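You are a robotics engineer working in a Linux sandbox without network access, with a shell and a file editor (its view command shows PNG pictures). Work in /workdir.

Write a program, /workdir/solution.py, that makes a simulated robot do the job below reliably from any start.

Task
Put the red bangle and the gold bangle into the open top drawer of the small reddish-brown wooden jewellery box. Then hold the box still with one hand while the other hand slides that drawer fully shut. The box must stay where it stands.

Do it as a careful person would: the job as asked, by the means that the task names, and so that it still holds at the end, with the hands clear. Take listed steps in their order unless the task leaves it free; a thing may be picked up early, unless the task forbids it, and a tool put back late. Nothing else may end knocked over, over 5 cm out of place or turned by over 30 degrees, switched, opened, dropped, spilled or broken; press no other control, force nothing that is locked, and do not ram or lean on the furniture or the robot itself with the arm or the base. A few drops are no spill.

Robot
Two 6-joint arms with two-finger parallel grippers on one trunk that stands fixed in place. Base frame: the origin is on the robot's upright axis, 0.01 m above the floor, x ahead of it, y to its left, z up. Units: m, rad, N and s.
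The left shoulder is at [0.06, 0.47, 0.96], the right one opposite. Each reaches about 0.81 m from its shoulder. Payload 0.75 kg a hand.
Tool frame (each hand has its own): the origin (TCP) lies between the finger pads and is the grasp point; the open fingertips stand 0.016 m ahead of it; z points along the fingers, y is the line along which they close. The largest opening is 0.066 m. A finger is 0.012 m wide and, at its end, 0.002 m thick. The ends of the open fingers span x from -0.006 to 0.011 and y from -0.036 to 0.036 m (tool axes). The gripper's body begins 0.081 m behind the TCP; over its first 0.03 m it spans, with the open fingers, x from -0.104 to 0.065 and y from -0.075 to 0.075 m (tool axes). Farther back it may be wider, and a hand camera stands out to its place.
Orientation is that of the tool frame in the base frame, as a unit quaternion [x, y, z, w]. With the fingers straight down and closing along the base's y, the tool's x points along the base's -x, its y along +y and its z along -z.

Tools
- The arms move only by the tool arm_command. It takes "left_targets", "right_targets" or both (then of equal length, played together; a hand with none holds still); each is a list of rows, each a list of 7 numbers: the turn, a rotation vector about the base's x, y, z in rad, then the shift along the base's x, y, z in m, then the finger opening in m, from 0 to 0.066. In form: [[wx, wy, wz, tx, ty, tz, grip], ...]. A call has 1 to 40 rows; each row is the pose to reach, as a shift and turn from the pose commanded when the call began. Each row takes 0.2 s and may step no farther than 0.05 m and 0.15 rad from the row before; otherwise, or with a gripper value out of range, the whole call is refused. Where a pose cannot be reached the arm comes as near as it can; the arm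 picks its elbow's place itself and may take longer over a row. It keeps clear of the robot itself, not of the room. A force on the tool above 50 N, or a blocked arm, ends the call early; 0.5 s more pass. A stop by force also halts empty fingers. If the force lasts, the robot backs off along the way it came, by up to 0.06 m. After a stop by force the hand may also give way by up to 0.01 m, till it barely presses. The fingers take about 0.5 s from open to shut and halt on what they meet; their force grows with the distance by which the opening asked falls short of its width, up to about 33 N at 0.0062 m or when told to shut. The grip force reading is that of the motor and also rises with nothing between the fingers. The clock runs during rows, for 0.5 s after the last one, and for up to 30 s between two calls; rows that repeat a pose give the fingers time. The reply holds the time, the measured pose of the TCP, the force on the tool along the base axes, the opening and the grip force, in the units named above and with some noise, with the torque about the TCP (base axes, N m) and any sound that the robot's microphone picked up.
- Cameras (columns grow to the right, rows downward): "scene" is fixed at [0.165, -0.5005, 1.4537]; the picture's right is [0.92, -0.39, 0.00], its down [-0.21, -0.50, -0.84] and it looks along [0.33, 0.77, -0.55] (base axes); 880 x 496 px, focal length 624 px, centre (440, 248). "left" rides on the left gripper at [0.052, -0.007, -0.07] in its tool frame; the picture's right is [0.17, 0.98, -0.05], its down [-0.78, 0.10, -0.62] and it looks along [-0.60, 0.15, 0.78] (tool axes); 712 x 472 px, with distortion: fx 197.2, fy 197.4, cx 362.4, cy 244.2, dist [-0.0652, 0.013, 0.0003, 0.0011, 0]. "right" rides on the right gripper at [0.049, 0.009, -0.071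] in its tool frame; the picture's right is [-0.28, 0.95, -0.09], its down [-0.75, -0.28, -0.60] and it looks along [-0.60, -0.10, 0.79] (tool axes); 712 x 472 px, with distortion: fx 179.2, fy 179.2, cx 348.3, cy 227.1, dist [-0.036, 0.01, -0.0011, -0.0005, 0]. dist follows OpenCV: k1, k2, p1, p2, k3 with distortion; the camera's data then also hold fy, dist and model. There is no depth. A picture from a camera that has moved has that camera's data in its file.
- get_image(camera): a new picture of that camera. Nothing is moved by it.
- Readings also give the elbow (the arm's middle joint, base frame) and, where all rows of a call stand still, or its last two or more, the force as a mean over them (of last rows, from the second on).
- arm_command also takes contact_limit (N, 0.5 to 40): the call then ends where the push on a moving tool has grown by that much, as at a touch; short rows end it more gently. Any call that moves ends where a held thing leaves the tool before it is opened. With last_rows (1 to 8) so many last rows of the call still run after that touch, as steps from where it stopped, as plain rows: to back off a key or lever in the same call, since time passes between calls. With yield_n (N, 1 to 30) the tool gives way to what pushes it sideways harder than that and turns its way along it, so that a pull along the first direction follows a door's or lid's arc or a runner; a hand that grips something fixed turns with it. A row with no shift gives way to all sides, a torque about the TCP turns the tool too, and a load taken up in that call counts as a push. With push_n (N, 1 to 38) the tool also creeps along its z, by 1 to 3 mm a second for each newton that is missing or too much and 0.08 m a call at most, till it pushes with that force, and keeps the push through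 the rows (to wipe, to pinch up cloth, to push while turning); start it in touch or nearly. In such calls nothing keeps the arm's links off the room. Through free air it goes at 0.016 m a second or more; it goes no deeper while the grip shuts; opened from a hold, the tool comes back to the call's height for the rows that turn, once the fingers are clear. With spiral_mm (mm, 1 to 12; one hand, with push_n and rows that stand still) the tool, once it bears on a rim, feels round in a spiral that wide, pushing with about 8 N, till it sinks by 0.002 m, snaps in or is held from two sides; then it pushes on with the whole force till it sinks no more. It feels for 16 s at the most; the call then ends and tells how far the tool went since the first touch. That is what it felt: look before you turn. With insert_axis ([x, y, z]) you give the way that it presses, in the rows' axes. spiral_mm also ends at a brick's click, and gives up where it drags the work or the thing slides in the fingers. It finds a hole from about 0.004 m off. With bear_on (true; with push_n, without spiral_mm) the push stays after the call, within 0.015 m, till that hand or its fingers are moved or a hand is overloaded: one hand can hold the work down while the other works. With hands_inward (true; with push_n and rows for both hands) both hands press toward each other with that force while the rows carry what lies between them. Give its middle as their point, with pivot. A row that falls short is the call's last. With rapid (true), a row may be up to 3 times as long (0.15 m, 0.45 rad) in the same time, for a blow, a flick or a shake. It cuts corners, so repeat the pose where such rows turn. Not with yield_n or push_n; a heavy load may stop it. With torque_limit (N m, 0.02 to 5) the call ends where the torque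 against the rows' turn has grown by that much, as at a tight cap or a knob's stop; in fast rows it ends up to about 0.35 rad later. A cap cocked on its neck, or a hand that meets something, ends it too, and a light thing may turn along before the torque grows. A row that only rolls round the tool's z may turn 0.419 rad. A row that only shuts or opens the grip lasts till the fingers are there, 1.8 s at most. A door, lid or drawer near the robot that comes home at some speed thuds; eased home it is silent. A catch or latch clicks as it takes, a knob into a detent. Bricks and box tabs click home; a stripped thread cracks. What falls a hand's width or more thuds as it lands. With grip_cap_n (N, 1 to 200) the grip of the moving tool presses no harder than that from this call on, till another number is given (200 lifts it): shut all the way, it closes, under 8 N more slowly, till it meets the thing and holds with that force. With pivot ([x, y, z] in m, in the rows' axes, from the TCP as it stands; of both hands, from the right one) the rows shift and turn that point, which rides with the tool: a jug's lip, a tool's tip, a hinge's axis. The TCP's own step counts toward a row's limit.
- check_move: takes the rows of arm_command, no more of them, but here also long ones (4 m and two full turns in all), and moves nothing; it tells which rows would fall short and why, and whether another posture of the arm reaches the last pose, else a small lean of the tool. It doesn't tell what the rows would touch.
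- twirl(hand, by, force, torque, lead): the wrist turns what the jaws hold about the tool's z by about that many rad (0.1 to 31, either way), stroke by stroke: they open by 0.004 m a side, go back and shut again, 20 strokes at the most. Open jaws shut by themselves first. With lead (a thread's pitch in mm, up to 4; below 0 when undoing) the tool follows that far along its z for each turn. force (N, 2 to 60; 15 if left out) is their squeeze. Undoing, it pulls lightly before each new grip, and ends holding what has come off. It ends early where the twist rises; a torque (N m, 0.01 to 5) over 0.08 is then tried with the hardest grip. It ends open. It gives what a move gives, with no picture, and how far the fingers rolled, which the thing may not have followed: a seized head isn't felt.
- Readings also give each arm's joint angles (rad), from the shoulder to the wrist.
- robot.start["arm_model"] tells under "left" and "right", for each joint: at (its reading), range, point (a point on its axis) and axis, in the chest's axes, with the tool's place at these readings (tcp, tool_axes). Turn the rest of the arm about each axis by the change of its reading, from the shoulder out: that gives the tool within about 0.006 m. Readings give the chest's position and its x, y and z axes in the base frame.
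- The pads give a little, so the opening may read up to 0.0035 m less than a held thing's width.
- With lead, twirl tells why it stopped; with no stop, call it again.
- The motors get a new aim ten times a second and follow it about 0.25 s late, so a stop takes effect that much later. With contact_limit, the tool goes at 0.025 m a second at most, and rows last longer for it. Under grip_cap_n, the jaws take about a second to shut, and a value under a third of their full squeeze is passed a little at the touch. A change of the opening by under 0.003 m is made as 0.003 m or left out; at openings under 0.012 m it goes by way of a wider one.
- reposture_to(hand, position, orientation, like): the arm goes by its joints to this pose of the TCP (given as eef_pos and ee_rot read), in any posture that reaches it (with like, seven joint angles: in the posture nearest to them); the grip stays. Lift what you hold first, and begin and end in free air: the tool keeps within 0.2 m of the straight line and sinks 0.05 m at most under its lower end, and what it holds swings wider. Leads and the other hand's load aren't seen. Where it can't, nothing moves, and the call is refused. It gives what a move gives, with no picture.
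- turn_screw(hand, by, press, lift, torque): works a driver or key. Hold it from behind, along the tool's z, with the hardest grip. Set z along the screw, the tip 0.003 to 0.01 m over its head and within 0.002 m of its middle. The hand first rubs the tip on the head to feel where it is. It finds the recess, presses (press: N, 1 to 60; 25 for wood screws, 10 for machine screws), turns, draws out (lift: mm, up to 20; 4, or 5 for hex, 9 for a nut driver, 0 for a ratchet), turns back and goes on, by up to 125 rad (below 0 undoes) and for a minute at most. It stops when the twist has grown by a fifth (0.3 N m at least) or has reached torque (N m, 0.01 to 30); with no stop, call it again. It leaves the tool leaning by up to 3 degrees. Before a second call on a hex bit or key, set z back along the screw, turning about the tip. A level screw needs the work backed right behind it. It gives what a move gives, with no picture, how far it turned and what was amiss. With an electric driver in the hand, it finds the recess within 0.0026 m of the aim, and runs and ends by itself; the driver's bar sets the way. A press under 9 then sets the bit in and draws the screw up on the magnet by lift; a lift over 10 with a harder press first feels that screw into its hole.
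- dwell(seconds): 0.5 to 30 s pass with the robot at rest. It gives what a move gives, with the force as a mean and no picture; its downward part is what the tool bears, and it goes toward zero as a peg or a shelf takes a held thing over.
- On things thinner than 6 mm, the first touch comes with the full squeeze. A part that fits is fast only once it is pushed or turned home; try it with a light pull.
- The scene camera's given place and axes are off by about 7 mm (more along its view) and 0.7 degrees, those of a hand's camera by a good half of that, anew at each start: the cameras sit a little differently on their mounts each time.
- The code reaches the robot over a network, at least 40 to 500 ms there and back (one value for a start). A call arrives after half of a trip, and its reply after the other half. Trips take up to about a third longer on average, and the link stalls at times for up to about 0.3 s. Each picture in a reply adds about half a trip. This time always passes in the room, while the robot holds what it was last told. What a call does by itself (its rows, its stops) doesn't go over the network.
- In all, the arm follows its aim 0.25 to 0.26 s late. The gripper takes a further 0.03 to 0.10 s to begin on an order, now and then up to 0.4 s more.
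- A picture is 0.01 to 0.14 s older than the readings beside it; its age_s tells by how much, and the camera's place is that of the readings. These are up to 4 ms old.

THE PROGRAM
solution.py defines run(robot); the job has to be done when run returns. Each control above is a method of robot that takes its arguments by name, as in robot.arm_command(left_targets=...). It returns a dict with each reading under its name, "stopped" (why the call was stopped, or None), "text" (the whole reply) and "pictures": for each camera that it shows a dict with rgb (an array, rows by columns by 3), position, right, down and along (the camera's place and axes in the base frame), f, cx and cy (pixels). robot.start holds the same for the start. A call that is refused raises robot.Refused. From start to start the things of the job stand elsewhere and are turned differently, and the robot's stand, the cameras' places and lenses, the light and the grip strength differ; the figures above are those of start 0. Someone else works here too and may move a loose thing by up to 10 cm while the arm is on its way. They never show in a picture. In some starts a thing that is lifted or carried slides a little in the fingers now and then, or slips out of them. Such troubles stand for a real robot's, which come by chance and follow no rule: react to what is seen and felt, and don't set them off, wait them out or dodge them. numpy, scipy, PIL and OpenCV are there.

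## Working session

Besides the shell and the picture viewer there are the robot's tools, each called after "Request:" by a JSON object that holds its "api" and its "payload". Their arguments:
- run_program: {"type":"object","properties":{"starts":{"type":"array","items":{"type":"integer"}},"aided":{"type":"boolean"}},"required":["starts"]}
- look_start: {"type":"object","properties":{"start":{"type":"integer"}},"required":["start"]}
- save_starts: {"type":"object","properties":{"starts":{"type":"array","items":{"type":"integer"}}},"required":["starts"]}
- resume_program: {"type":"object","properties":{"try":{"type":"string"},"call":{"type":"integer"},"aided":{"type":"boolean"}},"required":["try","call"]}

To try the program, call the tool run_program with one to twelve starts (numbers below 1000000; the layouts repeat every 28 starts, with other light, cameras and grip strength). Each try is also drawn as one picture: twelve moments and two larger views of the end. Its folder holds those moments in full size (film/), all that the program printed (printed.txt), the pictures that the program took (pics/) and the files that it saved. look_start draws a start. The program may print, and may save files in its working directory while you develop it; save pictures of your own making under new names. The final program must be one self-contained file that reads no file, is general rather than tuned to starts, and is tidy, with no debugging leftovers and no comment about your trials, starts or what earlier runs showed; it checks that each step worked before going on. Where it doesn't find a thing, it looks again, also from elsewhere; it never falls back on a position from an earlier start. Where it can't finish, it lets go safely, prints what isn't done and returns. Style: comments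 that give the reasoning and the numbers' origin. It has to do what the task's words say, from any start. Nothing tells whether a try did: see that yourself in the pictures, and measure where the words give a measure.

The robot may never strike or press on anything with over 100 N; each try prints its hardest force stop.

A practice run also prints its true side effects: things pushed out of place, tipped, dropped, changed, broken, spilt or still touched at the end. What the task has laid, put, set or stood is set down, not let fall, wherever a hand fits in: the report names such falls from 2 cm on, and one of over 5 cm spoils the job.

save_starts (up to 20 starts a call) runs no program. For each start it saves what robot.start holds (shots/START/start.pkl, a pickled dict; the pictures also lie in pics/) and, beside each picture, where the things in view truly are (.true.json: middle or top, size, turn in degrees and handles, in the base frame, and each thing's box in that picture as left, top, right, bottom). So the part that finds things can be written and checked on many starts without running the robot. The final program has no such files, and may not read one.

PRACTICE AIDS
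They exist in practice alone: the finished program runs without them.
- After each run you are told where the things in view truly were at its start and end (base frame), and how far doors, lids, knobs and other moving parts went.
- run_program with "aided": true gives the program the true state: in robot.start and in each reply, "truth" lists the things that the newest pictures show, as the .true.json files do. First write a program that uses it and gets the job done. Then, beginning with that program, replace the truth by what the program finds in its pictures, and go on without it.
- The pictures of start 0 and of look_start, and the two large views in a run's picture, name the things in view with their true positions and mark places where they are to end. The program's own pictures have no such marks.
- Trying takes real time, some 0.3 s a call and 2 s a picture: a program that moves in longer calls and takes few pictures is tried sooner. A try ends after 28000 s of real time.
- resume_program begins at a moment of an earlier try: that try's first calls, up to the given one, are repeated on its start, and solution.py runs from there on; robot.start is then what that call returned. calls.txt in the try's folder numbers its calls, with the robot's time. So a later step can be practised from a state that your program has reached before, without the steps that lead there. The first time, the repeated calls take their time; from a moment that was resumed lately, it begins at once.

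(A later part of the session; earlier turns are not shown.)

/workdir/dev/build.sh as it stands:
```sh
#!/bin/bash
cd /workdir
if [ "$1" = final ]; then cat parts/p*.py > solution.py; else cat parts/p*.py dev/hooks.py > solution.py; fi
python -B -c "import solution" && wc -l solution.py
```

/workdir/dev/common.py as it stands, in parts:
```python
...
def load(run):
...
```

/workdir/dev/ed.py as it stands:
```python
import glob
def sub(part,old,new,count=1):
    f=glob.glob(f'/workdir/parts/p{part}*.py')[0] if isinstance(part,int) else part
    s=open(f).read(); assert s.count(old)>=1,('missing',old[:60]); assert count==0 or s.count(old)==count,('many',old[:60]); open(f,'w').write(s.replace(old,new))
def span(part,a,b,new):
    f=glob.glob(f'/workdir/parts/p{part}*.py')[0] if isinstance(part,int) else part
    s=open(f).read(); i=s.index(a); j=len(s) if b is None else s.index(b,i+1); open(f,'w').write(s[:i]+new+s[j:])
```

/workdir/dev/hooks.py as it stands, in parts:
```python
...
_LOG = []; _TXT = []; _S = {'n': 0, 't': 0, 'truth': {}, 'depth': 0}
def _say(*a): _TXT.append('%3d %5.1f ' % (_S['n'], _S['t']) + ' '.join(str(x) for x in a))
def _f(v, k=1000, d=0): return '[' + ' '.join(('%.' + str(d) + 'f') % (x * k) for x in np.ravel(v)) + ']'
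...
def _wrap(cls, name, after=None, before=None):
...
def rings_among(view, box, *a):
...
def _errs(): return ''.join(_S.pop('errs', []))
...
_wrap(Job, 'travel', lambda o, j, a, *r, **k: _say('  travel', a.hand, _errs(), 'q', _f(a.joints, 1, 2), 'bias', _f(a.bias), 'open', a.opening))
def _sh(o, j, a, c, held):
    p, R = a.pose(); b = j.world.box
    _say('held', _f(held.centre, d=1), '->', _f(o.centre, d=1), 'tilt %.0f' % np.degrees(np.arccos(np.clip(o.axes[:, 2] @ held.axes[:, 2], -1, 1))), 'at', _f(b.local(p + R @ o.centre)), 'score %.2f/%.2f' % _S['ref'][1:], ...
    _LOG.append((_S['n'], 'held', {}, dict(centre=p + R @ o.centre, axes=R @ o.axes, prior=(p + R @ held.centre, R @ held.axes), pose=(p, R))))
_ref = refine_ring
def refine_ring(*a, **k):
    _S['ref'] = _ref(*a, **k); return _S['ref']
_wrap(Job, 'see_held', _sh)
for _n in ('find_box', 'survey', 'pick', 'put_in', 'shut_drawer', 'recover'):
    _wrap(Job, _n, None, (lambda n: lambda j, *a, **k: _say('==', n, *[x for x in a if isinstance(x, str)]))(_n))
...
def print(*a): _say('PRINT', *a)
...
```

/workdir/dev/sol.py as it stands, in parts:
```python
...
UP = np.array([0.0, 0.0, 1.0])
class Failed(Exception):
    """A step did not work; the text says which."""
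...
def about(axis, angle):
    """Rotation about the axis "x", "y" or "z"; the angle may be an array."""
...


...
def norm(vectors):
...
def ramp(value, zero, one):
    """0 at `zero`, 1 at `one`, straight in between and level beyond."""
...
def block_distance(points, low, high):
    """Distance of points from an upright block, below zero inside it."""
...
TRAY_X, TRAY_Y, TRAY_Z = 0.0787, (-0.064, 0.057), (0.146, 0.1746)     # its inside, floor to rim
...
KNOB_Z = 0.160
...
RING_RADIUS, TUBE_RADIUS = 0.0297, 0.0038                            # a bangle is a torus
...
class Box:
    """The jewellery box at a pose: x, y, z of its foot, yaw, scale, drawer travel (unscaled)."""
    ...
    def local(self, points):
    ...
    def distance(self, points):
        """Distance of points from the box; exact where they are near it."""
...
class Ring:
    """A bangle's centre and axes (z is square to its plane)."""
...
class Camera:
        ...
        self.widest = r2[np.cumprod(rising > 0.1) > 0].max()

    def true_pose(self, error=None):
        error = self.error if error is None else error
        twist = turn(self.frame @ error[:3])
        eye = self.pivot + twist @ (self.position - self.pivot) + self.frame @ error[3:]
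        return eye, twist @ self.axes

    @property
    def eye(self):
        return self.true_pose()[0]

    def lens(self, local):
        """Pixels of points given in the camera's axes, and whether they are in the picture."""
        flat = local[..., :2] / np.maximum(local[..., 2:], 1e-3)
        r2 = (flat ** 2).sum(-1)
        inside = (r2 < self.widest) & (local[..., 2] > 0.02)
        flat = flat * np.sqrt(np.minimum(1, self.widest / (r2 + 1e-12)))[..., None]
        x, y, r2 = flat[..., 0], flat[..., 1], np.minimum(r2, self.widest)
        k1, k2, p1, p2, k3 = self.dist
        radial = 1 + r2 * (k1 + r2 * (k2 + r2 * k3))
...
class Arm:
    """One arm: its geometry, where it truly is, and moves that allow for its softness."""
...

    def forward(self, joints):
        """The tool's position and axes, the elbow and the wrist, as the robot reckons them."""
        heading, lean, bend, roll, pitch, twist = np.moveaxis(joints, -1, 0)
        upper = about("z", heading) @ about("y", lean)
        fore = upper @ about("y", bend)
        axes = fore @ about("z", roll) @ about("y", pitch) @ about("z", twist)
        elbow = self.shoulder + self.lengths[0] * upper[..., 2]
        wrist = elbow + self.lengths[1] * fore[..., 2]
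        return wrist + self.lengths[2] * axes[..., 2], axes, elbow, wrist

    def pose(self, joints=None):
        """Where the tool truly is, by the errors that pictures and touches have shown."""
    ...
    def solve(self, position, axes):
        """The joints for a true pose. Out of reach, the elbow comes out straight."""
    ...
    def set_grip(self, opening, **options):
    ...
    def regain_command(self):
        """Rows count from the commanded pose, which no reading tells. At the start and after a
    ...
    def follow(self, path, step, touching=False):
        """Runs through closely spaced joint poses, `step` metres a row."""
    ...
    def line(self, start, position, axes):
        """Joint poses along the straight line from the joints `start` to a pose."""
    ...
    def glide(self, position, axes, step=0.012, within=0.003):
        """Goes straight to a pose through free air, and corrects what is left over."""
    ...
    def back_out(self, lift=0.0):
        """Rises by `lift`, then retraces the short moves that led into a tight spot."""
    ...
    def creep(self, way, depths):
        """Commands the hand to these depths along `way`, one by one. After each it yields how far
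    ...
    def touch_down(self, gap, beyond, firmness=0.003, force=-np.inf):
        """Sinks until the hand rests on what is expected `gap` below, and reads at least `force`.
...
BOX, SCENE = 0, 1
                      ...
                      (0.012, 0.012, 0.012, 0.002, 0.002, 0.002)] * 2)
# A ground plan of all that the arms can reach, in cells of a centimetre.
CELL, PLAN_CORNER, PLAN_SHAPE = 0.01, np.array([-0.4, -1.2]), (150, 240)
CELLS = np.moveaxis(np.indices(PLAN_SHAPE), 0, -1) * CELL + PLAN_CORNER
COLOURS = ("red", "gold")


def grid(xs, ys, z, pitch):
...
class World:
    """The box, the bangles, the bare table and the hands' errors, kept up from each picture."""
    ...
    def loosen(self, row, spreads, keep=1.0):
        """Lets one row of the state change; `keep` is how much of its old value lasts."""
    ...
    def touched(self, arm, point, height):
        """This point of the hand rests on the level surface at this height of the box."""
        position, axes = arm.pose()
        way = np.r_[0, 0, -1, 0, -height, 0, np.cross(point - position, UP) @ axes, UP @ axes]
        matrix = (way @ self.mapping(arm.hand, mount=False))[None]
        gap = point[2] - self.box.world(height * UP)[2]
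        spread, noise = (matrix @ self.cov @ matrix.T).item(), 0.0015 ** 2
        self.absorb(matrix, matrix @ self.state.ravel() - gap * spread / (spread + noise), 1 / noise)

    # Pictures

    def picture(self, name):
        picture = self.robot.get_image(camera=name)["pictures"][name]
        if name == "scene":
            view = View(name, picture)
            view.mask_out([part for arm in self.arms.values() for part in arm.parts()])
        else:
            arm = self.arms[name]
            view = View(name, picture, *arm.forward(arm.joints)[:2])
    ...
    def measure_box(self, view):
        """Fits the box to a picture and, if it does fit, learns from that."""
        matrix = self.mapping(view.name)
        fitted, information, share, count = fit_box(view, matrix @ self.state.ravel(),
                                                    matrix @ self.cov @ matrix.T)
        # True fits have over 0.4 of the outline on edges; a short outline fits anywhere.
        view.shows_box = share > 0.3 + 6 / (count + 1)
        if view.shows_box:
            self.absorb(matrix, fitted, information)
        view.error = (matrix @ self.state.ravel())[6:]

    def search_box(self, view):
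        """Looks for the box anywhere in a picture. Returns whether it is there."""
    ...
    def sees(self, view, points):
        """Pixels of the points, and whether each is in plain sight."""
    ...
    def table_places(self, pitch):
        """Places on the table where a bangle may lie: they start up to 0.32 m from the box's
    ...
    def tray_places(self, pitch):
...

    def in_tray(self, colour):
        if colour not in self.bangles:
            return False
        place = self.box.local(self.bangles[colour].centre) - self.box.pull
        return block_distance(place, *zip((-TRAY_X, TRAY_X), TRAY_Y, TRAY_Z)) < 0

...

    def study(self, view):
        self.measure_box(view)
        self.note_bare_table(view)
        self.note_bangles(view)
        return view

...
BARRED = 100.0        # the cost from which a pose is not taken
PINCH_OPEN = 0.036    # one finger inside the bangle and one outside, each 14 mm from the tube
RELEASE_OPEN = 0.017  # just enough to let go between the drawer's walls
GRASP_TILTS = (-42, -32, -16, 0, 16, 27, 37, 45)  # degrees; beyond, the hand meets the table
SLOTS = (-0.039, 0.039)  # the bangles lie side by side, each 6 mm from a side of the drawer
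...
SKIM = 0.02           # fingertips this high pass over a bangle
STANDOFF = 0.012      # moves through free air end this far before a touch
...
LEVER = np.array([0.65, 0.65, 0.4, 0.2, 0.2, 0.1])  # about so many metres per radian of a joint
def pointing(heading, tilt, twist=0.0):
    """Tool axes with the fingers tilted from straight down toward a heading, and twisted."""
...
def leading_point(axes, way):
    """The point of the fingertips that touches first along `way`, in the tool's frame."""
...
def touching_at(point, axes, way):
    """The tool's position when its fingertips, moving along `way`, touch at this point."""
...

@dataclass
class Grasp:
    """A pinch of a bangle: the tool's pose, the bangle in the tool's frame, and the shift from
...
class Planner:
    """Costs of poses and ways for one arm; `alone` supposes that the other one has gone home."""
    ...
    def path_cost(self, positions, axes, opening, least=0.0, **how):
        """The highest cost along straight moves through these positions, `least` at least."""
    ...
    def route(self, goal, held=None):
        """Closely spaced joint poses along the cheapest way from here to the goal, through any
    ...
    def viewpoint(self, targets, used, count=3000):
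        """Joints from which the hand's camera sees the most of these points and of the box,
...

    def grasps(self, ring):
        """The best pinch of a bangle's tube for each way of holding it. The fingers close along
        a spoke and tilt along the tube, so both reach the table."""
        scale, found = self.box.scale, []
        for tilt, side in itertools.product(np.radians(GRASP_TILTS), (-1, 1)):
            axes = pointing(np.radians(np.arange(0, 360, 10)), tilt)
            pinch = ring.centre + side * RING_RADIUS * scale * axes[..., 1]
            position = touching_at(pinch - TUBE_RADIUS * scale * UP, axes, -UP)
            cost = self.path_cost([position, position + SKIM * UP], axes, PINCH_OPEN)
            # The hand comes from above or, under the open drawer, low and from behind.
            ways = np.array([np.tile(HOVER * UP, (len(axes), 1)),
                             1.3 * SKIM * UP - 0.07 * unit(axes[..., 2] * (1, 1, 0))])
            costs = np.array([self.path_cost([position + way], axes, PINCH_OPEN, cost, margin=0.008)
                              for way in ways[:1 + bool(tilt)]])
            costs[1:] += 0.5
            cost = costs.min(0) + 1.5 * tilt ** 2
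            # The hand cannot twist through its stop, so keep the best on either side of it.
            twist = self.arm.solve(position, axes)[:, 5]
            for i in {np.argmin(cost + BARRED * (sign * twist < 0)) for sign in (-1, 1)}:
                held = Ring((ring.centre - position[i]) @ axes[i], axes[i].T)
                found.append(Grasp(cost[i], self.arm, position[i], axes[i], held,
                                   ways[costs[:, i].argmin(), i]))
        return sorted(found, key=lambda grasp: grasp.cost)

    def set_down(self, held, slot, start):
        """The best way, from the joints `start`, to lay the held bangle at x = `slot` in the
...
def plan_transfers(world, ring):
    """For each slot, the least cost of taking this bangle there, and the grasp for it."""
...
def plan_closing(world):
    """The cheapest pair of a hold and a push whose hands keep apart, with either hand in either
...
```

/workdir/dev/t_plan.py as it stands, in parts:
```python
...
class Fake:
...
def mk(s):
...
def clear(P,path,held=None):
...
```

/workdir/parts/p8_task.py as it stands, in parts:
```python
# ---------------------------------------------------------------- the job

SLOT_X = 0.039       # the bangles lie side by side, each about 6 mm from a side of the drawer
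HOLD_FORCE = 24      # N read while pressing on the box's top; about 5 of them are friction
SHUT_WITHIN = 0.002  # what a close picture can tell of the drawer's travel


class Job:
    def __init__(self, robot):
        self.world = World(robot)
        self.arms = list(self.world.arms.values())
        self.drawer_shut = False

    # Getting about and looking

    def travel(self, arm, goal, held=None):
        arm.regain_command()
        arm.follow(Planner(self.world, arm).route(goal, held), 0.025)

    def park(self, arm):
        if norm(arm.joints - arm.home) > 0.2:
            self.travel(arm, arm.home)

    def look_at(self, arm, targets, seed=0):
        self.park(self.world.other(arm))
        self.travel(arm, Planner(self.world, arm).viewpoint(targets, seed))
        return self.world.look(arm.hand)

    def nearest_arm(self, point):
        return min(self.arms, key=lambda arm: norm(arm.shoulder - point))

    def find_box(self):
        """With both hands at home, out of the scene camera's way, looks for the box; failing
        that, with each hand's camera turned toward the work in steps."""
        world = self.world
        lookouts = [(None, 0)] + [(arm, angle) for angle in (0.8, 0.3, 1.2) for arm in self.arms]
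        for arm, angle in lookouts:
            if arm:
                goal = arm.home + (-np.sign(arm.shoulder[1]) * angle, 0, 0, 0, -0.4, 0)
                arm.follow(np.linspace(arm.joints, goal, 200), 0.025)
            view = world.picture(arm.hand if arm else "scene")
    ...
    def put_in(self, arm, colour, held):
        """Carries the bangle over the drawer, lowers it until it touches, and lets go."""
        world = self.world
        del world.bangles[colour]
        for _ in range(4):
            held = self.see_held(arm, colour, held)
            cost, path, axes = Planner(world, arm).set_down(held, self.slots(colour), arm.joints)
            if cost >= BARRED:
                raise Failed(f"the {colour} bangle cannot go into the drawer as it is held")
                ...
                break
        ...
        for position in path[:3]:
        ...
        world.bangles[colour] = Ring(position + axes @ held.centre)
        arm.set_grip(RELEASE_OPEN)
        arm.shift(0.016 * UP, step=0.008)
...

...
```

```bash
cd /workdir && python - <<'E'
import sys; sys.path.insert(0,'dev')
from ed import *
span(7,'    def grasps','            cost = self.path_cost([position, position + SKIM','''    def grasps(self, ring):
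        """The best pinch of a bangle's tube for each way of holding it. The fingers close along
        a spoke and tilt along the tube, so both reach the table. Only to get under the open
        drawer may they also lean a little across it."""
        scale, found = self.box.scale, []
        cramped = self.box.distance(ring.centre[None] + KNOB_Z * scale * UP)[0] < 0.045
        headings = about("z", np.radians(np.arange(0, 360, 10)))
        for lean, tilt, side in itertools.product((0, -0.2, 0.2) if cramped else [0],
                                                  np.radians(GRASP_TILTS), (-1, 1)):
            axes = headings @ about("x", lean) @ pointing(0.0, tilt)
            pinch = ring.centre + side * RING_RADIUS * scale * headings[..., 1]
            position = touching_at(pinch - TUBE_RADIUS * scale * UP, axes, -UP)
''')
sub(7,'costs.min(0) + 1.5 * tilt ** 2','costs.min(0) + 1.5 * tilt ** 2 + 10 * abs(lean)')
sub(7,'(-42, -32, -16, 0, 16, 27, 37, 45)  # degrees; beyond, the hand meets the table','(-44, -37, -28, -16, 0, 16, 27, 37, 45)  # degrees; beyond, the hand meets the table')
# world
span(6,'    def in_tray','    def study','''    def in_tray(self, ring):
        place = self.box.local(ring.centre) - self.box.pull
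        return block_distance(place, *zip((-TRAY_X, TRAY_X), TRAY_Y, TRAY_Z)) < 0

    def note_bangles(self, view):
        """Notes the bangles that a picture shows on the table and in the drawer."""
        # Red is redder than the table and gold less so; on the lining, both seem 0.4 less red.
        found = [(score, "red" if redness > divide else "gold", ring)
                 for places, tilt, divide in ((self.table_places(0.003), 0.01, 0.0),
                                              (self.tray_places(0.003), 0.08, -0.4))
                 for ring, score, redness in rings_among(view, self.box, places, tilt)
                 if score > RING_SCORE and abs(redness - divide) > 0.1]
        view.bangles = {colour: ring for _, colour, ring in sorted(found, key=lambda each: each[0])}
        self.bangles.update(view.bangles)

''')
sub(6,'''COLOURS = ("red", "gold")
''','''COLOURS = ("red", "gold")
RING_SCORE = 0.62  # other things score up to 0.6, bangles mostly over 0.8
''')
sub(6,'''        # True fits have over 0.4 of the outline on edges; a short outline fits anywhere.
        view.shows_box = share > 0.3 + 6 / (count + 1)''','''        # True fits have about 0.6 of the outline on edges, false ones 0.25; a short outline
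        # fits anywhere.
        view.shows_box = share > 0.36 + 5 / (count + 1)''')
open('parts/p8_task.py','w').write('''# ---------------------------------------------------------------- the job

HOLD_FORCE = 24      # N read while pressing on the box's top; about 5 of them are friction
SHUT_WITHIN = 0.003  # what a close picture can tell of the drawer's travel
SLID = 0.0015        # the fingers close by this much when the tube slides toward their ends


class Job:
    """The steps of the job. Each raises Failed if it did not work, and can be begun anew."""

    def __init__(self, robot):
        self.world = World(robot)
        self.arms = list(self.world.arms.values())
        self.looked_from = []
        self.box_views = {arm: 0 for arm in self.arms}
        self.grasp = None
        self.stowed = set()
        self.drawer_shut = False

    # Getting about and looking

    def travel(self, arm, goal, held=None):
        arm.follow(Planner(self.world, arm).route(goal, held), 0.025)

    def park(self, arm):
        arm.back_out()
        if norm(arm.joints - arm.home) > 0.2:
            self.travel(arm, arm.home)
        arm.regain_command()

    def look_at(self, arm, targets):
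        self.park(self.world.other(arm))
        self.travel(arm, Planner(self.world, arm).viewpoint(targets, self.looked_from))
        view = self.world.look(arm.hand)
        self.looked_from.append(view.eye)
        self.box_views[arm] += view.shows_box
        return view

    def nearest_arm(self, point):
        return min(self.arms, key=lambda arm: norm(arm.shoulder - point))

    def find_box(self):
        """With both hands at home, out of the scene camera's way, looks for the box; failing
        that, with each hand's camera turned toward the work in steps."""
        world = self.world
        for arm in self.arms:
            arm.regain_command()
            arm.follow(arm.line(arm.joints, *arm.pose(arm.home)), 0.03)
        lookouts = [(None, 0)] + [(arm, angle) for angle in (0.8, 0.3, 1.2) for arm in self.arms]
        for arm, angle in lookouts:
            if arm:
                goal = arm.home + (-np.sign(arm.shoulder[1]) * angle, 0, 0, 0, -0.4, 0)
                arm.follow(np.linspace(arm.joints, goal, 200), 0.025)
            view = world.picture(arm.hand if arm else "scene")
            if world.search_box(view) and world.study(view).shows_box:
                return
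        world.box = None
        raise Failed("the jewellery box is nowhere in sight")

    def survey(self):
        """Each hand looks at its side of the table, from a safe distance, until it has seen the
        box twice. That fixes the box's size and shows how each hand is bent."""
        for arm, radius in itertools.product(self.arms, (0.33, 0.22, 0.2, 0.2)):
            if self.box_views[arm] < 2:
                places = self.world.table_places(0.03)
                places = places[norm(places - self.world.box.origin) < radius]
                near = norm(places - arm.shoulder)
                self.look_at(arm, places[near < np.median(near)])
        if not all(self.box_views.values()):
            raise Failed("the hands' cameras don't show the box where it should be")

    def find_bangle(self, colour):
        """Where the bangle lies. If that isn't known, looks in turn at what is not yet seen."""
        world = self.world
        unseen = np.vstack([world.table_places(0.025), world.tray_places(0.04)[:3]])
        for _ in range(10):
            if colour in world.bangles or len(unseen) == 0:
                break
            first = unseen[norm(unseen - world.box.world((0, -0.1, 0.08))).argmin()]
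            view = self.look_at(self.nearest_arm(first), unseen[norm(unseen - first) < 0.2])
            missed = ~world.sees(view, unseen)[1] | (norm(unseen - view.eye) > 0.5)
            unseen = unseen[missed & (norm(unseen - first) > 0.04)]
        if colour not in world.bangles:
            raise Failed(f"the {colour} bangle is nowhere in sight")
        return world.bangles[colour]

    # The bangles

    def plan(self, colour):
        """The grasp and the slot for a bangle, such that the other slot suits the other one."""
        world = self.world
        plans = plan_transfers(world, world.bangles[colour])
        costs = np.array([cost for cost, _ in plans])
        for other in set(world.bangles) - {colour}:
            ring = world.bangles[other]
            if world.in_tray(ring):  # on top of it there is room too, as a last resort
                costs += 30 * ramp(np.abs(world.box.local(ring.centre)[0] - SLOTS), 0.07, 0.05)
            else:
                costs += [min(cost, 30) for cost, _ in plan_transfers(world, ring)][::-1]
        grasp, slot = plans[costs.argmin()][1], SLOTS[costs.argmin()]
        if grasp is None:
            raise Failed(f"no hand can take the {colour} bangle to the drawer")
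        return grasp, slot

    def approach(self, colour, grasp):
        """Brings the open fingers just above the bangle, looking twice on the way. Returns
        False if it no longer lies there."""
        world, arm, planned = self.world, grasp.arm, self.world.bangles[colour]
        self.park(world.other(arm))
        arm.grip = PINCH_OPEN
        self.travel(arm, arm.solve(grasp.position + grasp.way_out, grasp.axes))
        for height in (1.3 * SKIM, STANDOFF):
            del world.bangles[colour]
            seen = world.look(arm.hand).bangles.get(colour)
            if seen is None or norm(seen.centre - planned.centre) > 0.015:
                arm.back_out()
                return False
            grasp.position = seen.centre - grasp.axes @ grasp.held.centre
            arm.glide(grasp.position + height * UP, grasp.axes)
        return True

    def pinch(self, colour, grasp):
        """Takes the tube as deep as can be, with the fingertips on the table, and lifts it."""
        world, arm = self.world, grasp.arm
        for opening in (NEARLY_SHUT, 0):
            height = fingertip(arm)[2] - world.box.table
            went = arm.touch_down(max(height, 0), 0.015)
            if went is None or went < height - 0.012:
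                raise Failed("the fingertips did not meet the table")
            arm.set_grip(opening)
        self.check_grip(arm, colour)
        self.grasp, width = grasp, arm.opening
        world.touched(arm, fingertip(arm), 0)
        grasp.position = arm.pose()[0]
        self.see_held(grasp, shift=0.003, tilt=0.02)  # it still lies flat
        arm.back_out(lift=STANDOFF)
        self.check_grip(arm, colour)
        if arm.opening < width - SLID:
            raise Failed(f"the {colour} bangle slides in the fingers")

    @staticmethod
    def check_grip(arm, colour):
        if not arm.holds_tube:
            raise Failed(f"the fingers don't hold the {colour} bangle")

    def see_held(self, grasp, shift, tilt):
        """Notes how the bangle sits in the fingers. Returns whether the box was seen as well."""
        view = self.world.picture(grasp.arm.hand)
        self.world.measure_box(view)
        position, axes = grasp.arm.pose()
        ring = Ring(position + axes @ grasp.held.centre, axes @ grasp.held.axes)
        ring, score, _ = refine_ring(view, self.world.box, ring, fingertip(grasp.arm), shift, tilt)
        if score > 0.4:
            grasp.held = Ring((ring.centre - position) @ axes, axes.T @ ring.axes)
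        return view.shows_box

    def lay_down(self, path, axes):
        """Lowers the held bangle along the path until it touches, lets go and backs out."""
        arm = self.grasp.arm
        for position in path[:-1]:
            arm.glide(position, axes, step=0.008)
        gap = arm.pose()[0][2] - path[-1][2]
        went = arm.touch_down(gap, 0.012, firmness=0.0015)
        if went is None or went < gap - 0.015:
            raise Failed("the bangle did not come to rest where it should")
        arm.set_grip(NEARLY_SHUT)
        self.grasp = None
        arm.back_out(lift=0.016)

    def put_in(self, colour, grasp, slot):
        """Carries the bangle over the drawer, looks at both from there, and lays it in."""
        arm = grasp.arm
        for look in range(4):
            sure = look > 0 and self.see_held(grasp, shift=0.0015, tilt=0.1)
            self.check_grip(arm, colour)
            cost, path, axes = Planner(self.world, arm).set_down(grasp.held, slot, arm.joints)
            if cost >= BARRED:
                raise Failed(f"the {colour} bangle cannot go into the drawer as it is held")
            above = arm.solve(path[0], axes)
            if sure and norm((above - arm.joints) * LEVER) < 0.1:
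                break
            self.travel(arm, above, grasp.held)
        self.lay_down(path, axes)

    def put_back(self):
        """Lays the held bangle where it was taken from."""
        grasp, arm = self.grasp, self.grasp.arm
        arm.back_out()
        self.travel(arm, arm.solve(grasp.position + grasp.way_out, grasp.axes), grasp.held)
        self.lay_down([grasp.position + height * UP for height in (SKIM, STANDOFF, 0)], grasp.axes)

    def stow(self, colour):
        """Goes on until a picture shows this bangle in the drawer."""
        world = self.world
        for _ in range(6):
            if world.in_tray(self.find_bangle(colour)):
                self.stowed.add(colour)
                return
            grasp, slot = self.plan(colour)
            if self.approach(colour, grasp):
                del world.bangles[colour]
                self.pinch(colour, grasp)
                self.put_in(colour, grasp, slot)
                world.loosen(BOX, NUDGED)
                world.look(grasp.arm.hand)
        raise Failed(f"the hand did not get hold of the {colour} bangle")

    # The drawer

    def bring_to(self, arm, point, axes, way):
        """Brings the shut fingertips just before a point of the box, by a look from close by.
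        Returns the gap that is left."""
        def before(distance):
            return touching_at(self.world.box.world(point), axes, way) - distance * way

        arm.grip = 0
        self.travel(arm, arm.solve(before(0.03), axes))
        self.world.measure_box(self.world.picture(arm.hand))
        arm.glide(before(STANDOFF), axes)
        return (before(0) - arm.pose()[0]) @ way

    @staticmethod
    def push_home(arm, way, stroke):
        """Pushes until the drawer stops, about `stroke` ahead. Short steps at the end keep the
        push on the shut drawer to a few newtons, well under what would slide the box."""
        depths = np.r_[np.linspace(0, stroke - 0.009, 2 + int(stroke / 0.012))[1:],
                       stroke + np.arange(-0.0075, 0.03, 0.0015)]
        pushes = []
        for went, stuck, push in arm.creep(way, depths):
            pushes.append(push)
            firm = stuck > 0.003 or push > np.median(pushes[-7:]) + 7
            if went > stroke + 0.005 or firm and went > stroke - 0.006 or stuck > 0.012:
                return

    def shut_drawer(self):
        """One hand presses on the box's top while the other pushes; then a look at the front."""
        world = self.world
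        (holder, top, hold_axes), (pusher, front, push_axes) = plan_closing(world)
        self.park(pusher)
        gap = self.bring_to(holder, top, hold_axes, -UP)
        if holder.touch_down(gap, 0.012, force=HOLD_FORCE) is None:
            raise Failed("the holding hand did not meet the box's top")
        way = world.box.axes[:, 1]
        stroke = self.bring_to(pusher, front, push_axes, way) + world.box.travel * world.box.scale
        start = pusher.pose()[0]
        try:
            self.push_home(pusher, way, stroke)
        finally:
            world.drawer_pushed(stroke - (pusher.pose()[0] - start) @ way)
        pusher.back_out()
        view = self.look_at(pusher, world.box.world(grid((-0.1, 0.1), (-0.08, -0.06), KNOB_Z, 0.01)))
        self.drawer_shut = view.shows_box and world.box.travel < SHUT_WITHIN
        if not self.drawer_shut:
            raise Failed("the drawer is not seen to be shut")

    # All of it

    def clear_hands(self):
        """Lays back what is held and brings both hands home."""
        if self.grasp and self.grasp.arm.holds_tube:
            self.put_back()
        self.grasp = None
        for arm in self.arms:
            if arm.grip == 0 and arm.opening > 0.002:  # shut on something that isn't a bangle
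                arm.set_grip(PINCH_OPEN)
            arm.back_out()
        for arm in self.arms:
            self.park(arm)

    def go_on(self):
        """Does whatever is not yet done."""
        world = self.world
        if world.box:  # a step has failed, so things may have moved
            self.clear_hands()
            world.loosen(BOX, 4 * NUDGED)
        if not world.box or not world.look("scene").shows_box:
            self.find_box()
            self.box_views = dict.fromkeys(self.arms, 0)
        self.survey()
        for colour in COLOURS:
            if colour not in self.stowed:
                self.stow(colour)
        if not self.drawer_shut:
            self.shut_drawer()
        self.clear_hands()

    def undone(self):
        return ([f"the {colour} bangle is not in the drawer" for colour in COLOURS
                 if colour not in self.stowed] + ["the drawer is not shut"] * (not self.drawer_shut))


def run(robot):
    job = Job(robot)
    for step in [job.go_on] * 8 + [job.clear_hands] * 3:
        try:
            step()
            break
        except (Failed, robot.Refused) as trouble:
            print("Trouble:", trouble)
    print("Not done: " + "; ".join(job.undone()) if job.undone() else "Done.")
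''')
sub(7,'RELEASE_OPEN = 0.017  # just enough to let go between the drawer\'s walls','NEARLY_SHUT = 0.017   # just clear of the tube, and of the drawer\'s walls')
sub(7,'RELEASE_OPEN','NEARLY_SHUT')
sub(7,'''@dataclass
class Grasp''','''def fingertip(arm):
    """The lowest point of this hand's fingertips."""
    position, axes = arm.pose()
    return position + axes @ leading_point(axes, -UP)


@dataclass
class Grasp''')
sub(5,'''    def forward(self''','''    @property
    def holds_tube(self):
        return self.grip == 0 and 0.002 < self.opening < 0.013  # it is 8 mm thick; the pads give

    def forward(self''')
sub(6,'''# A ground plan''','''NUDGED = np.array([0.001, 0.001, 0, 0.005, 0, 0.001])  # what work in the drawer may do to the box
# A ground plan''')
sub(6,'''    # Pictures
''','''    def drawer_pushed(self, left):
        """A hand has pushed the drawer to within about this distance of shut."""
        self.state[BOX, 5] = np.clip(left / self.box.scale, 0, self.box.travel)
        self.loosen(BOX, (0.002, 0.002, 0, 0.02, 0, 0.005))
        self.box = Box(self.state[BOX])

    # Pictures
''')
H='dev/hooks.py'
span(H,'def _sh(','_ref = refine_ring','''def _sh0(j, g, **k): _S['held0'] = g.held
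def _sh(o, j, g, **k):
    a = g.arm; p, R = a.pose(); b = j.world.box; held = _S['held0']; o = g.held
    _say('held', _f(held.centre, d=1), '->', _f(o.centre, d=1), 'tilt %.0f' % np.degrees(np.arccos(np.clip(o.axes[:, 2] @ held.axes[:, 2], -1, 1))), 'at', _f(b.local(p + R @ o.centre)), 'score %.2f/%.2f' % _S['ref'][1:], 'open', a.opening)
    _LOG.append((_S['n'], 'held', {}, dict(centre=p + R @ o.centre, axes=R @ o.axes, prior=(p + R @ held.centre, R @ held.axes), pose=(p, R))))
_creep = Arm.creep
def _cr(a, way, depths):
    for x in _creep(a, way, depths):
        _S['errs'].pop(); _S['errs'].append('%.1f/%.1f/%.0f ' % (x[0] * 1e3, x[1] * 1e3, x[2])); yield x
Arm.creep = _cr
_ph = Job.push_home
def _push(a, way, stroke):
    _ph(a, way, stroke); _say('  push', a.hand, '%.1f' % (stroke * 1e3), _errs())
Job.push_home = staticmethod(_push)
_wrap(Arm, 'back_out', lambda o, a, **k: _S['calls'] and _say('  back', a.hand, _errs(), 'open', a.opening))
_wrap(Job, 'plan', lambda o, j, c: _say('plan', c, o[0].arm.hand, 'cost %.1f' % o[0].cost, 'up', _f(o[0].held.axes[:, 2], 1, 2), 'out', _f(o[0].way_out), o[1]))
''')
sub(H,"_wrap(Job, 'see_held', _sh)","_wrap(Job, 'see_held', _sh, _sh0)")
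sub(H,"('find_box', 'survey', 'pick', 'put_in', 'shut_drawer', 'recover')","('find_box', 'pinch', 'put_in', 'put_back', 'shut_drawer', 'clear_hands')")
E
cat > /tmp/x.py <<'E'
import sys; sys.path.insert(0,'/workdir/dev')
from t_plan import *
out=[]
for s in range(40):
    w=mk(s); d=pickle.load(open(f'/workdir/shots/{s}/start.pkl','rb')); w2=World(Fake(d)); r=[]
    for h,a in w.arms.items():
        q=w2.arms[h].joints; path=a.line(q,*a.pose(a.home)); r+=['%.0f'%clear(Planner(w,a),path)+'!'*bool(norm(path[0]-q)>.01 or (path<a.stops[0]).any() or (path>a.stops[1]).any())]
    out.append('%d:%s'%(s,'/'.join(r)))
print(*out)
E
export OMP_NUM_THREADS=1; python /tmp/x.py; python dev/t_plan.py 2,3,13,14,23,26,18; dev/build.sh
```

```text
0:203/212 1:321/456 2:235/205 3:222/208 4:346/369 5:426/343 6:437/169 7:228/242 8:223/245 9:213/201 10:208/174 11:666/186 12:329/308 13:246/213 14:270/254 15:213/227 16:417/190 17:289/336 18:445/265 19:660/225 20:322/360 21:597/90 22:349/400 23:332/363 24:350/334 25:336/327 26:219/190 27:374/307 28:235/217 29:321/456 30:216/236 31:209/209 32:346/369 33:426/343 34:437/168 35:227/214 36:228/238 37:212/206 38:185!/175 39:666/161
 2 | 4,5 l0 g1.7 t-28s p t-35 6s/48 3s/11 | 3,2 r1 g1.0 t-28 p t-28 5s/28 3s/18 | hold l [-0.025 -0.035] t30 push 0.025 t80 5s
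 3 | 2,2 r1 g0.8 t-28 p t-28 7s/40 3s/17 | 10,100 r0 g7.4 t-38s p t-38 5s/38 3s/19 | hold l [-0.025 -0.035] t42 push 0.025 t-65 6s
13 | 1,1 r1 g0.5 t-28 p t-28 6s/52 3s/15 | 7,9 r0 g5.0 t-38s p t-38 5s/39 3s/8 | hold l [-0.025 -0.035] t42 push 0.025 t-50 5s
14 | 3,11 l0 g0.5 t-28 p t-36 6s/62 3s/18 | 6,10 r1 g4.3 t-37s p t-52 5s/61 3s/19 | hold l [-0.08  -0.035] t30 push -0.025 t-65 4s
23 | 3,5 r1 g1.1 t-37 p t-45 7s/27 3s/7 | 5,7 r0 g1.8 t-37s p t-45 6s/45 3s/8 | hold l [-0.025 -0.035] t42 push 0.025 t65 8s
26 | 3,5 l0 g0.5 t-28 p t-34 6s/67 3s/19 | 5,4 r1 g2.7 t-37s p t-37 4s/53 3s/19 | hold l [-0.025 -0.035] t30 push 0.045 t-65 6s
18 | 9,100 l0 g0.7 t37 p t53 5s/65 3s/31 | 3,3 r1 g2.0 t-37s p t-37 6s/27 3s/21 | hold r [ 0.025 -0.035] t42 push -0.025 t-80 6s
1761 solution.py
```

```bash
cd /workdir && cat > /tmp/x.py <<'E'
import sys; sys.path.insert(0,'/workdir/dev')
from t_plan import *
Q=[]
for s in range(40):
    d=pickle.load(open(f'/workdir/shots/{s}/start.pkl','rb')); w2=World(Fake(d))
    for h,a in w2.arms.items(): Q.append(np.r_[a.joints,a.pose()[0],a.home])
    if s==38: print(Q[-2])
print(np.min(Q,0),np.max(Q,0),sep='\n')
E
OMP_NUM_THREADS=1 python /tmp/x.py
```

```text
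[-1.07   0.816  0.157  0.     2.183 -1.07   0.285  0.06   1.139  0.    -0.206  1.436  0.     1.912  0.   ]
[-1.07  -0.15   0.157 -0.003  1.7   -1.07   0.257 -0.471  1.089  0.    -0.207  1.436  0.     1.912  0.   ]
[ 1.072  0.816  1.467  0.003  2.183  1.07   0.314  0.47   1.214  0.    -0.206  1.437  0.     1.912  0.   ]
```

Request:
{"api": "run_program", "payload": {"starts": [1,3,19,21,0,2], "aided": true}}

```text
start 1: the program ran to its end; ended at 201 s after 112 calls; force stops 0; side effects: none; picture: runs/008_start1/film.png
truly, at the start (base frame, m): bangle middle [0.439, 0.154, 0.846], turned -71.0 degrees; jewels drawer4 top [0.577, 0.054, 1.004], turned -32.0 degrees; bangle middle [0.696, -0.169, 0.846], turned 73.0 degrees; jewelry chest middle [0.631, 0.14, 0.947], turned -32.0 degrees; jewelry chest top drawer middle [0.567, 0.037, 1.011], slid to 0.099 (shut 0.0, open 0.108); alarm clock middle [0.557, 0.361, 0.922], turned -24.0 degrees
truly, at the end (base frame, m): bangle middle [0.555, 0.091, 1.008], turned -58.0 degrees; jewels drawer4 top [0.582, 0.063, 1.004], turned -30.0 degrees; bangle middle [0.692, -0.176, 0.846], turned 87.0 degrees; jewelry chest middle [0.638, 0.159, 0.947], turned -30.0 degrees; jewelry chest top drawer middle [0.572, 0.047, 1.011], slid to 0.1078 (shut 0.0, open 0.108); alarm clock middle [0.557, 0.361, 0.922], turned -24.0 degrees
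truly, parts that move: jewelry chest top drawer slides from 0 (shut) to 108 (open) mm: 99 at the start, 89.9 to 107.8 on the way, 107.8 at the end; jewelry chest third drawer slides from 0 (shut) to 108 (open) mm: 0 at the start, 0 to 0.2 on the way, 0.2 at the end; jewelry chest second drawer slides from 0 (shut) to 108 (open) mm: 0 at the start, 0 to 0.7 on the way, 0.7 at the end; jewelry chest bottom drawer slides from 0 (shut) to 108 (open) mm: 0 at the start, 0 to 1.1 on the way, 1.1 at the end; bureau top left drawer slides from 0 (shut) to 349 (open) mm: 0 at the start, 0 to 0 on the way, 0 at the end; bureau top centre drawer slides from 0 (shut) to 349 (open) mm: 0 at the start, 0 to 0 on the way, 0 at the end

start 3: the program ran to its end; ended at 231 s after 131 calls; force stops 0; side effects: none; picture: runs/008_start3/film.png
truly, at the start (base frame, m): bangle middle [0.365, 0.13, 0.754], turned 144.0 degrees; jewels drawer4 top [0.519, -0.024, 0.895], turned -45.0 degrees; bangle middle [0.529, -0.086, 0.754], turned 133.0 degrees; jewelry chest middle [0.588, 0.044, 0.845], turned -45.0 degrees; jewelry chest top drawer middle [0.507, -0.036, 0.902], slid to 0.0945 (shut 0.0, open 0.097); finger ring middle [0.451, -0.014, 0.898], turned -45.0 degrees; finger ring middle [0.484, -0.046, 0.898], turned -46.0 degrees; finger ring middle [0.521, -0.076, 0.898], turned -42.0 degrees; jewelry chest third drawer middle [0.574, 0.03, 0.86], slid to 0.0 (shut 0.0, open 0.097); alarm clock middle [0.557, 0.248, 0.822], turned -99.0 degrees; jewelry chest second drawer middle [0.574, 0.03, 0.818], slid to 0.0 (shut 0.0, open 0.097); jewelry chest bottom drawer middle [0.574, 0.03, 0.776], slid to 0.0 (shut 0.0, open 0.097)
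truly, at the end (base frame, m): bangle middle [0.63, 0.023, 0.899], turned 140.0 degrees; jewels drawer4 top [0.586, 0.042, 0.895], turned -45.0 degrees; bangle middle [0.571, 0.076, 0.899], turned 90.0 degrees; jewelry chest middle [0.588, 0.044, 0.845], turned -45.0 degrees; jewelry chest top drawer middle [0.574, 0.03, 0.902], slid to 0.0 (shut 0.0, open 0.097)
truly, parts that move: jewelry chest top drawer slides from 0 (shut) to 97 (open) mm: 94.5 at the start, -0 to 94.5 on the way, 0 at the end; jewelry chest third drawer slides from 0 (shut) to 97 (open) mm: 0 at the start, 0 to 0 on the way, 0 at the end; jewelry chest second drawer slides from 0 (shut) to 97 (open) mm: 0 at the start, 0 to 0 on the way, 0 at the end; jewelry chest bottom drawer slides from 0 (shut) to 97 (open) mm: 0 at the start, 0 to 0 on the way, 0 at the end; bureau top left drawer slides from 0 (shut) to 312 (open) mm: 0 at the start, 0 to 0 on the way, 0 at the end; bureau middle left drawer slides from 0 (shut) to 312 (open) mm: 0 at the start, 0 to 0 on the way, 0 at the end; bureau top centre drawer slides from 0 (shut) to 312 (open) mm: 0 at the start, 0 to 0 on the way, 0 at the end

start 19: the program ran to its end; ended at 130 s after 86 calls; force stops 0; side effects: none; picture: runs/008_start19/film.png
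truly, at the start (base frame, m): bangle middle [0.472, -0.149, 0.748], turned 55.0 degrees; jewels drawer4 top [0.426, -0.294, 0.887], turned -93.0 degrees; bangle middle [0.448, -0.478, 0.748], turned 116.0 degrees; jewelry chest middle [0.522, -0.299, 0.837], turned -93.0 degrees; jewelry chest top drawer middle [0.409, -0.293, 0.894], slid to 0.093 (shut 0.0, open 0.095); finger ring middle [0.39, -0.33, 0.89], turned -90.0 degrees; jewelry chest third drawer middle [0.502, -0.298, 0.852], slid to 0.0 (shut 0.0, open 0.095); jewelry chest second drawer middle [0.502, -0.298, 0.811], slid to 0.0 (shut 0.0, open 0.095)
truly, at the end (base frame, m): bangle middle [0.446, -0.26, 0.891], turned 99.0 degrees; jewels drawer4 top [0.428, -0.295, 0.887], turned -93.0 degrees; bangle middle [0.444, -0.33, 0.891], turned 38.0 degrees; jewelry chest middle [0.521, -0.299, 0.837], turned -93.0 degrees; jewelry chest top drawer middle [0.411, -0.294, 0.894], slid to 0.0909 (shut 0.0, open 0.095); finger ring middle [0.392, -0.331, 0.89], turned -90.0 degrees; finger ring middle [0.389, -0.284, 0.89], turned -94.0 degrees; finger ring middle [0.39, -0.239, 0.89], turned -92.0 degrees; jewelry chest third drawer middle [0.502, -0.298, 0.852], slid to 0.0 (shut 0.0, open 0.095)
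truly, parts that move: jewelry chest top drawer slides from 0 (shut) to 95 (open) mm: 93 at the start, 90.2 to 93 on the way, 90.9 at the end; jewelry chest third drawer slides from 0 (shut) to 95 (open) mm: 0 at the start, 0 to 0 on the way, 0 at the end; jewelry chest second drawer slides from 0 (shut) to 95 (open) mm: 0 at the start, 0 to 0 on the way, 0 at the end; jewelry chest bottom drawer slides from 0 (shut) to 95 (open) mm: 0 at the start, 0 to 0 on the way, 0 at the end; bureau top left drawer slides from 0 (shut) to 307 (open) mm: 0 at the start, 0 to 0 on the way, 0 at the end; bureau middle left drawer slides from 0 (shut) to 307 (open) mm: 0 at the start, 0 to 0 on the way, 0 at the end; bureau top centre drawer slides from 0 (shut) to 307 (open) mm: 0 at the start, 0 to 0 on the way, 0 at the end; bureau middle centre drawer slides from 0 (shut) to 307 (open) mm: 0 at the start, 0 to 0 on the way, 0 at the end

start 21: the program ran to its end; ended at 278 s after 167 calls; force stops 0; side effects: none; picture: runs/008_start21/film.png
truly, at the start (base frame, m): bangle middle [0.522, -0.076, 0.863], turned -41.0 degrees; jewels drawer4 top [0.439, -0.284, 1.023], turned -87.0 degrees; bangle middle [0.393, -0.435, 0.863], turned 147.0 degrees; jewelry chest middle [0.551, -0.278, 0.966], turned -87.0 degrees; jewelry chest top drawer middle [0.419, -0.286, 1.031], slid to 0.1096 (shut 0.0, open 0.11); finger ring middle [0.402, -0.331, 1.026], turned -84.0 degrees; finger ring middle [0.392, -0.277, 1.026], turned -88.0 degrees; finger ring middle [0.388, -0.225, 1.026], turned -86.0 degrees; jewelry chest third drawer middle [0.529, -0.279, 0.983], slid to 0.0 (shut 0.0, open 0.11); jewelry chest second drawer middle [0.529, -0.279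, 0.935], slid to 0.0 (shut 0.0, open 0.11); jewelry chest bottom drawer middle [0.529, -0.279, 0.888], slid to 0.0 (shut 0.0, open 0.11)
truly, at the end (base frame, m): bangle middle [0.562, -0.239, 1.028], turned -25.0 degrees; bangle middle [0.572, -0.32, 1.028], turned 85.0 degrees; jewelry chest middle [0.551, -0.278, 0.966], turned -87.0 degrees; jewelry chest top drawer middle [0.529, -0.279, 1.031], slid to 0.0 (shut 0.0, open 0.11); finger ring middle [0.511, -0.324, 1.026], turned -84.0 degrees; finger ring middle [0.502, -0.271, 1.026], turned -88.0 degrees; jewelry chest third drawer middle [0.529, -0.279, 0.983], slid to 0.0 (shut 0.0, open 0.11); jewelry chest second drawer middle [0.529, -0.279, 0.935], slid to 0.0 (shut 0.0, open 0.11); jewelry chest bottom drawer middle [0.529, -0.279, 0.888], slid to 0.0 (shut 0.0, open 0.11)
truly, parts that move: jewelry chest top drawer slides from 0 (shut) to 110 (open) mm: 109.6 at the start, -0 to 109.6 on the way, 0 at the end; jewelry chest third drawer slides from 0 (shut) to 110 (open) mm: 0 at the start, 0 to 0 on the way, 0 at the end; jewelry chest second drawer slides from 0 (shut) to 110 (open) mm: 0 at the start, 0 to 0 on the way, 0 at the end; jewelry chest bottom drawer slides from 0 (shut) to 110 (open) mm: 0 at the start, 0 to 0 on the way, 0 at the end; bureau top left drawer slides from 0 (shut) to 355 (open) mm: 0 at the start, 0 to 0 on the way, 0 at the end; bureau top centre drawer slides from 0 (shut) to 355 (open) mm: 0 at the start, 0 to 0 on the way, 0 at the end

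start 0: the program ran to its end; ended at 311 s after 164 calls; force stops 2, the hardest at 65 N; side effects: none; picture: runs/008_start0/film.png
truly, at the start (base frame, m): bangle middle [0.465, 0.284, 0.759], turned 166.0 degrees; jewels drawer4 top [0.517, 0.094, 0.902], turned -33.0 degrees; bangle middle [0.591, -0.025, 0.759], turned 76.0 degrees; jewelry chest middle [0.572, 0.179, 0.851], turned -33.0 degrees; jewelry chest top drawer middle [0.508, 0.08, 0.909], slid to 0.0977 (shut 0.0, open 0.098); jewelry chest third drawer middle [0.561, 0.162, 0.867], slid to 0.0 (shut 0.0, open 0.098); jewelry chest second drawer middle [0.561, 0.162, 0.824], slid to 0.0 (shut 0.0, open 0.098); jewelry chest bottom drawer middle [0.561, 0.162, 0.782], slid to 0.0 (shut 0.0, open 0.098); alarm clock middle [0.569, 0.348, 0.828], turned -10.0 degrees
truly, at the end (base frame, m): bangle middle [0.617, 0.168, 0.906], turned -124.0 degrees; jewels drawer4 top [0.574, 0.176, 0.902], turned -33.0 degrees; bangle middle [0.549, 0.213, 0.906], turned 67.0 degrees; jewelry chest middle [0.576, 0.178, 0.851], turned -33.0 degrees; jewelry chest top drawer middle [0.565, 0.161, 0.909], slid to 0.0 (shut 0.0, open 0.098)
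truly, parts that move: jewelry chest top drawer slides from 0 (shut) to 98 (open) mm: 97.7 at the start, -0 to 97.7 on the way, 0 at the end; jewelry chest third drawer slides from 0 (shut) to 98 (open) mm: 0 at the start, 0 to 0 on the way, 0 at the end; jewelry chest second drawer slides from 0 (shut) to 98 (open) mm: 0 at the start, 0 to 0 on the way, 0 at the end; jewelry chest bottom drawer slides from 0 (shut) to 98 (open) mm: 0 at the start, 0 to 0 on the way, 0 at the end; bureau top left drawer slides from 0 (shut) to 316 (open) mm: 0 at the start, 0 to 0 on the way, 0 at the end; bureau middle left drawer slides from 0 (shut) to 316 (open) mm: 0 at the start, 0 to 0 on the way, 0 at the end; bureau top centre drawer slides from 0 (shut) to 316 (open) mm: 0 at the start, 0 to 0 on the way, 0 at the end; bureau middle centre drawer slides from 0 (shut) to 316 (open) mm: 0 at the start, 0 to 0 on the way, 0 at the end

start 2: the program ran to its end; ended at 202 s after 125 calls; force stops 0; side effects: none; picture: runs/008_start2/film.png
truly, at the start (base frame, m): bangle middle [0.423, 0.039, 0.76], turned -78.0 degrees; jewels drawer4 top [0.514, -0.019, 0.901], turned -32.0 degrees; bangle middle [0.618, -0.145, 0.76], turned 66.0 degrees; jewelry chest middle [0.568, 0.065, 0.851], turned -32.0 degrees; jewelry chest top drawer middle [0.505, -0.033, 0.908], slid to 0.0964 (shut 0.0, open 0.096); finger ring middle [0.446, -0.024, 0.904], turned -32.0 degrees; finger ring middle [0.485, -0.048, 0.904], turned -33.0 degrees; finger ring middle [0.528, -0.069, 0.904], turned -29.0 degrees; jewelry chest third drawer middle [0.557, 0.048, 0.866], slid to 0.0 (shut 0.0, open 0.096); jewelry chest second drawer middle [0.557, 0.048, 0.824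], slid to 0.0 (shut 0.0, open 0.096)
truly, at the end (base frame, m): bangle middle [0.546, 0.099, 0.905], turned -55.0 degrees; jewels drawer4 top [0.568, 0.063, 0.901], turned -33.0 degrees; bangle middle [0.61, 0.06, 0.905], turned 106.0 degrees; jewelry chest middle [0.569, 0.065, 0.851], turned -33.0 degrees; jewelry chest top drawer middle [0.558, 0.049, 0.908], slid to 0.0 (shut 0.0, open 0.096)
truly, parts that move: jewelry chest top drawer slides from 0 (shut) to 96 (open) mm: 96.4 at the start, -0 to 96.4 on the way, 0 at the end; jewelry chest third drawer slides from 0 (shut) to 96 (open) mm: 0 at the start, 0 to 0.1 on the way, 0.1 at the end; jewelry chest second drawer slides from 0 (shut) to 96 (open) mm: 0 at the start, 0 to 0.1 on the way, 0.1 at the end; jewelry chest bottom drawer slides from 0 (shut) to 96 (open) mm: 0 at the start, 0 to 0.1 on the way, 0.1 at the end; bureau top centre drawer slides from 0 (shut) to 312 (open) mm: 0 at the start, 0 to 0 on the way, 0 at the end; bureau top left drawer slides from 0 (shut) to 312 (open) mm: 0 at the start, 0 to 0 on the way, 0 at the end; bureau middle left drawer slides from 0 (shut) to 312 (open) mm: 0 at the start, 0 to 0 on the way, 0 at the end
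```

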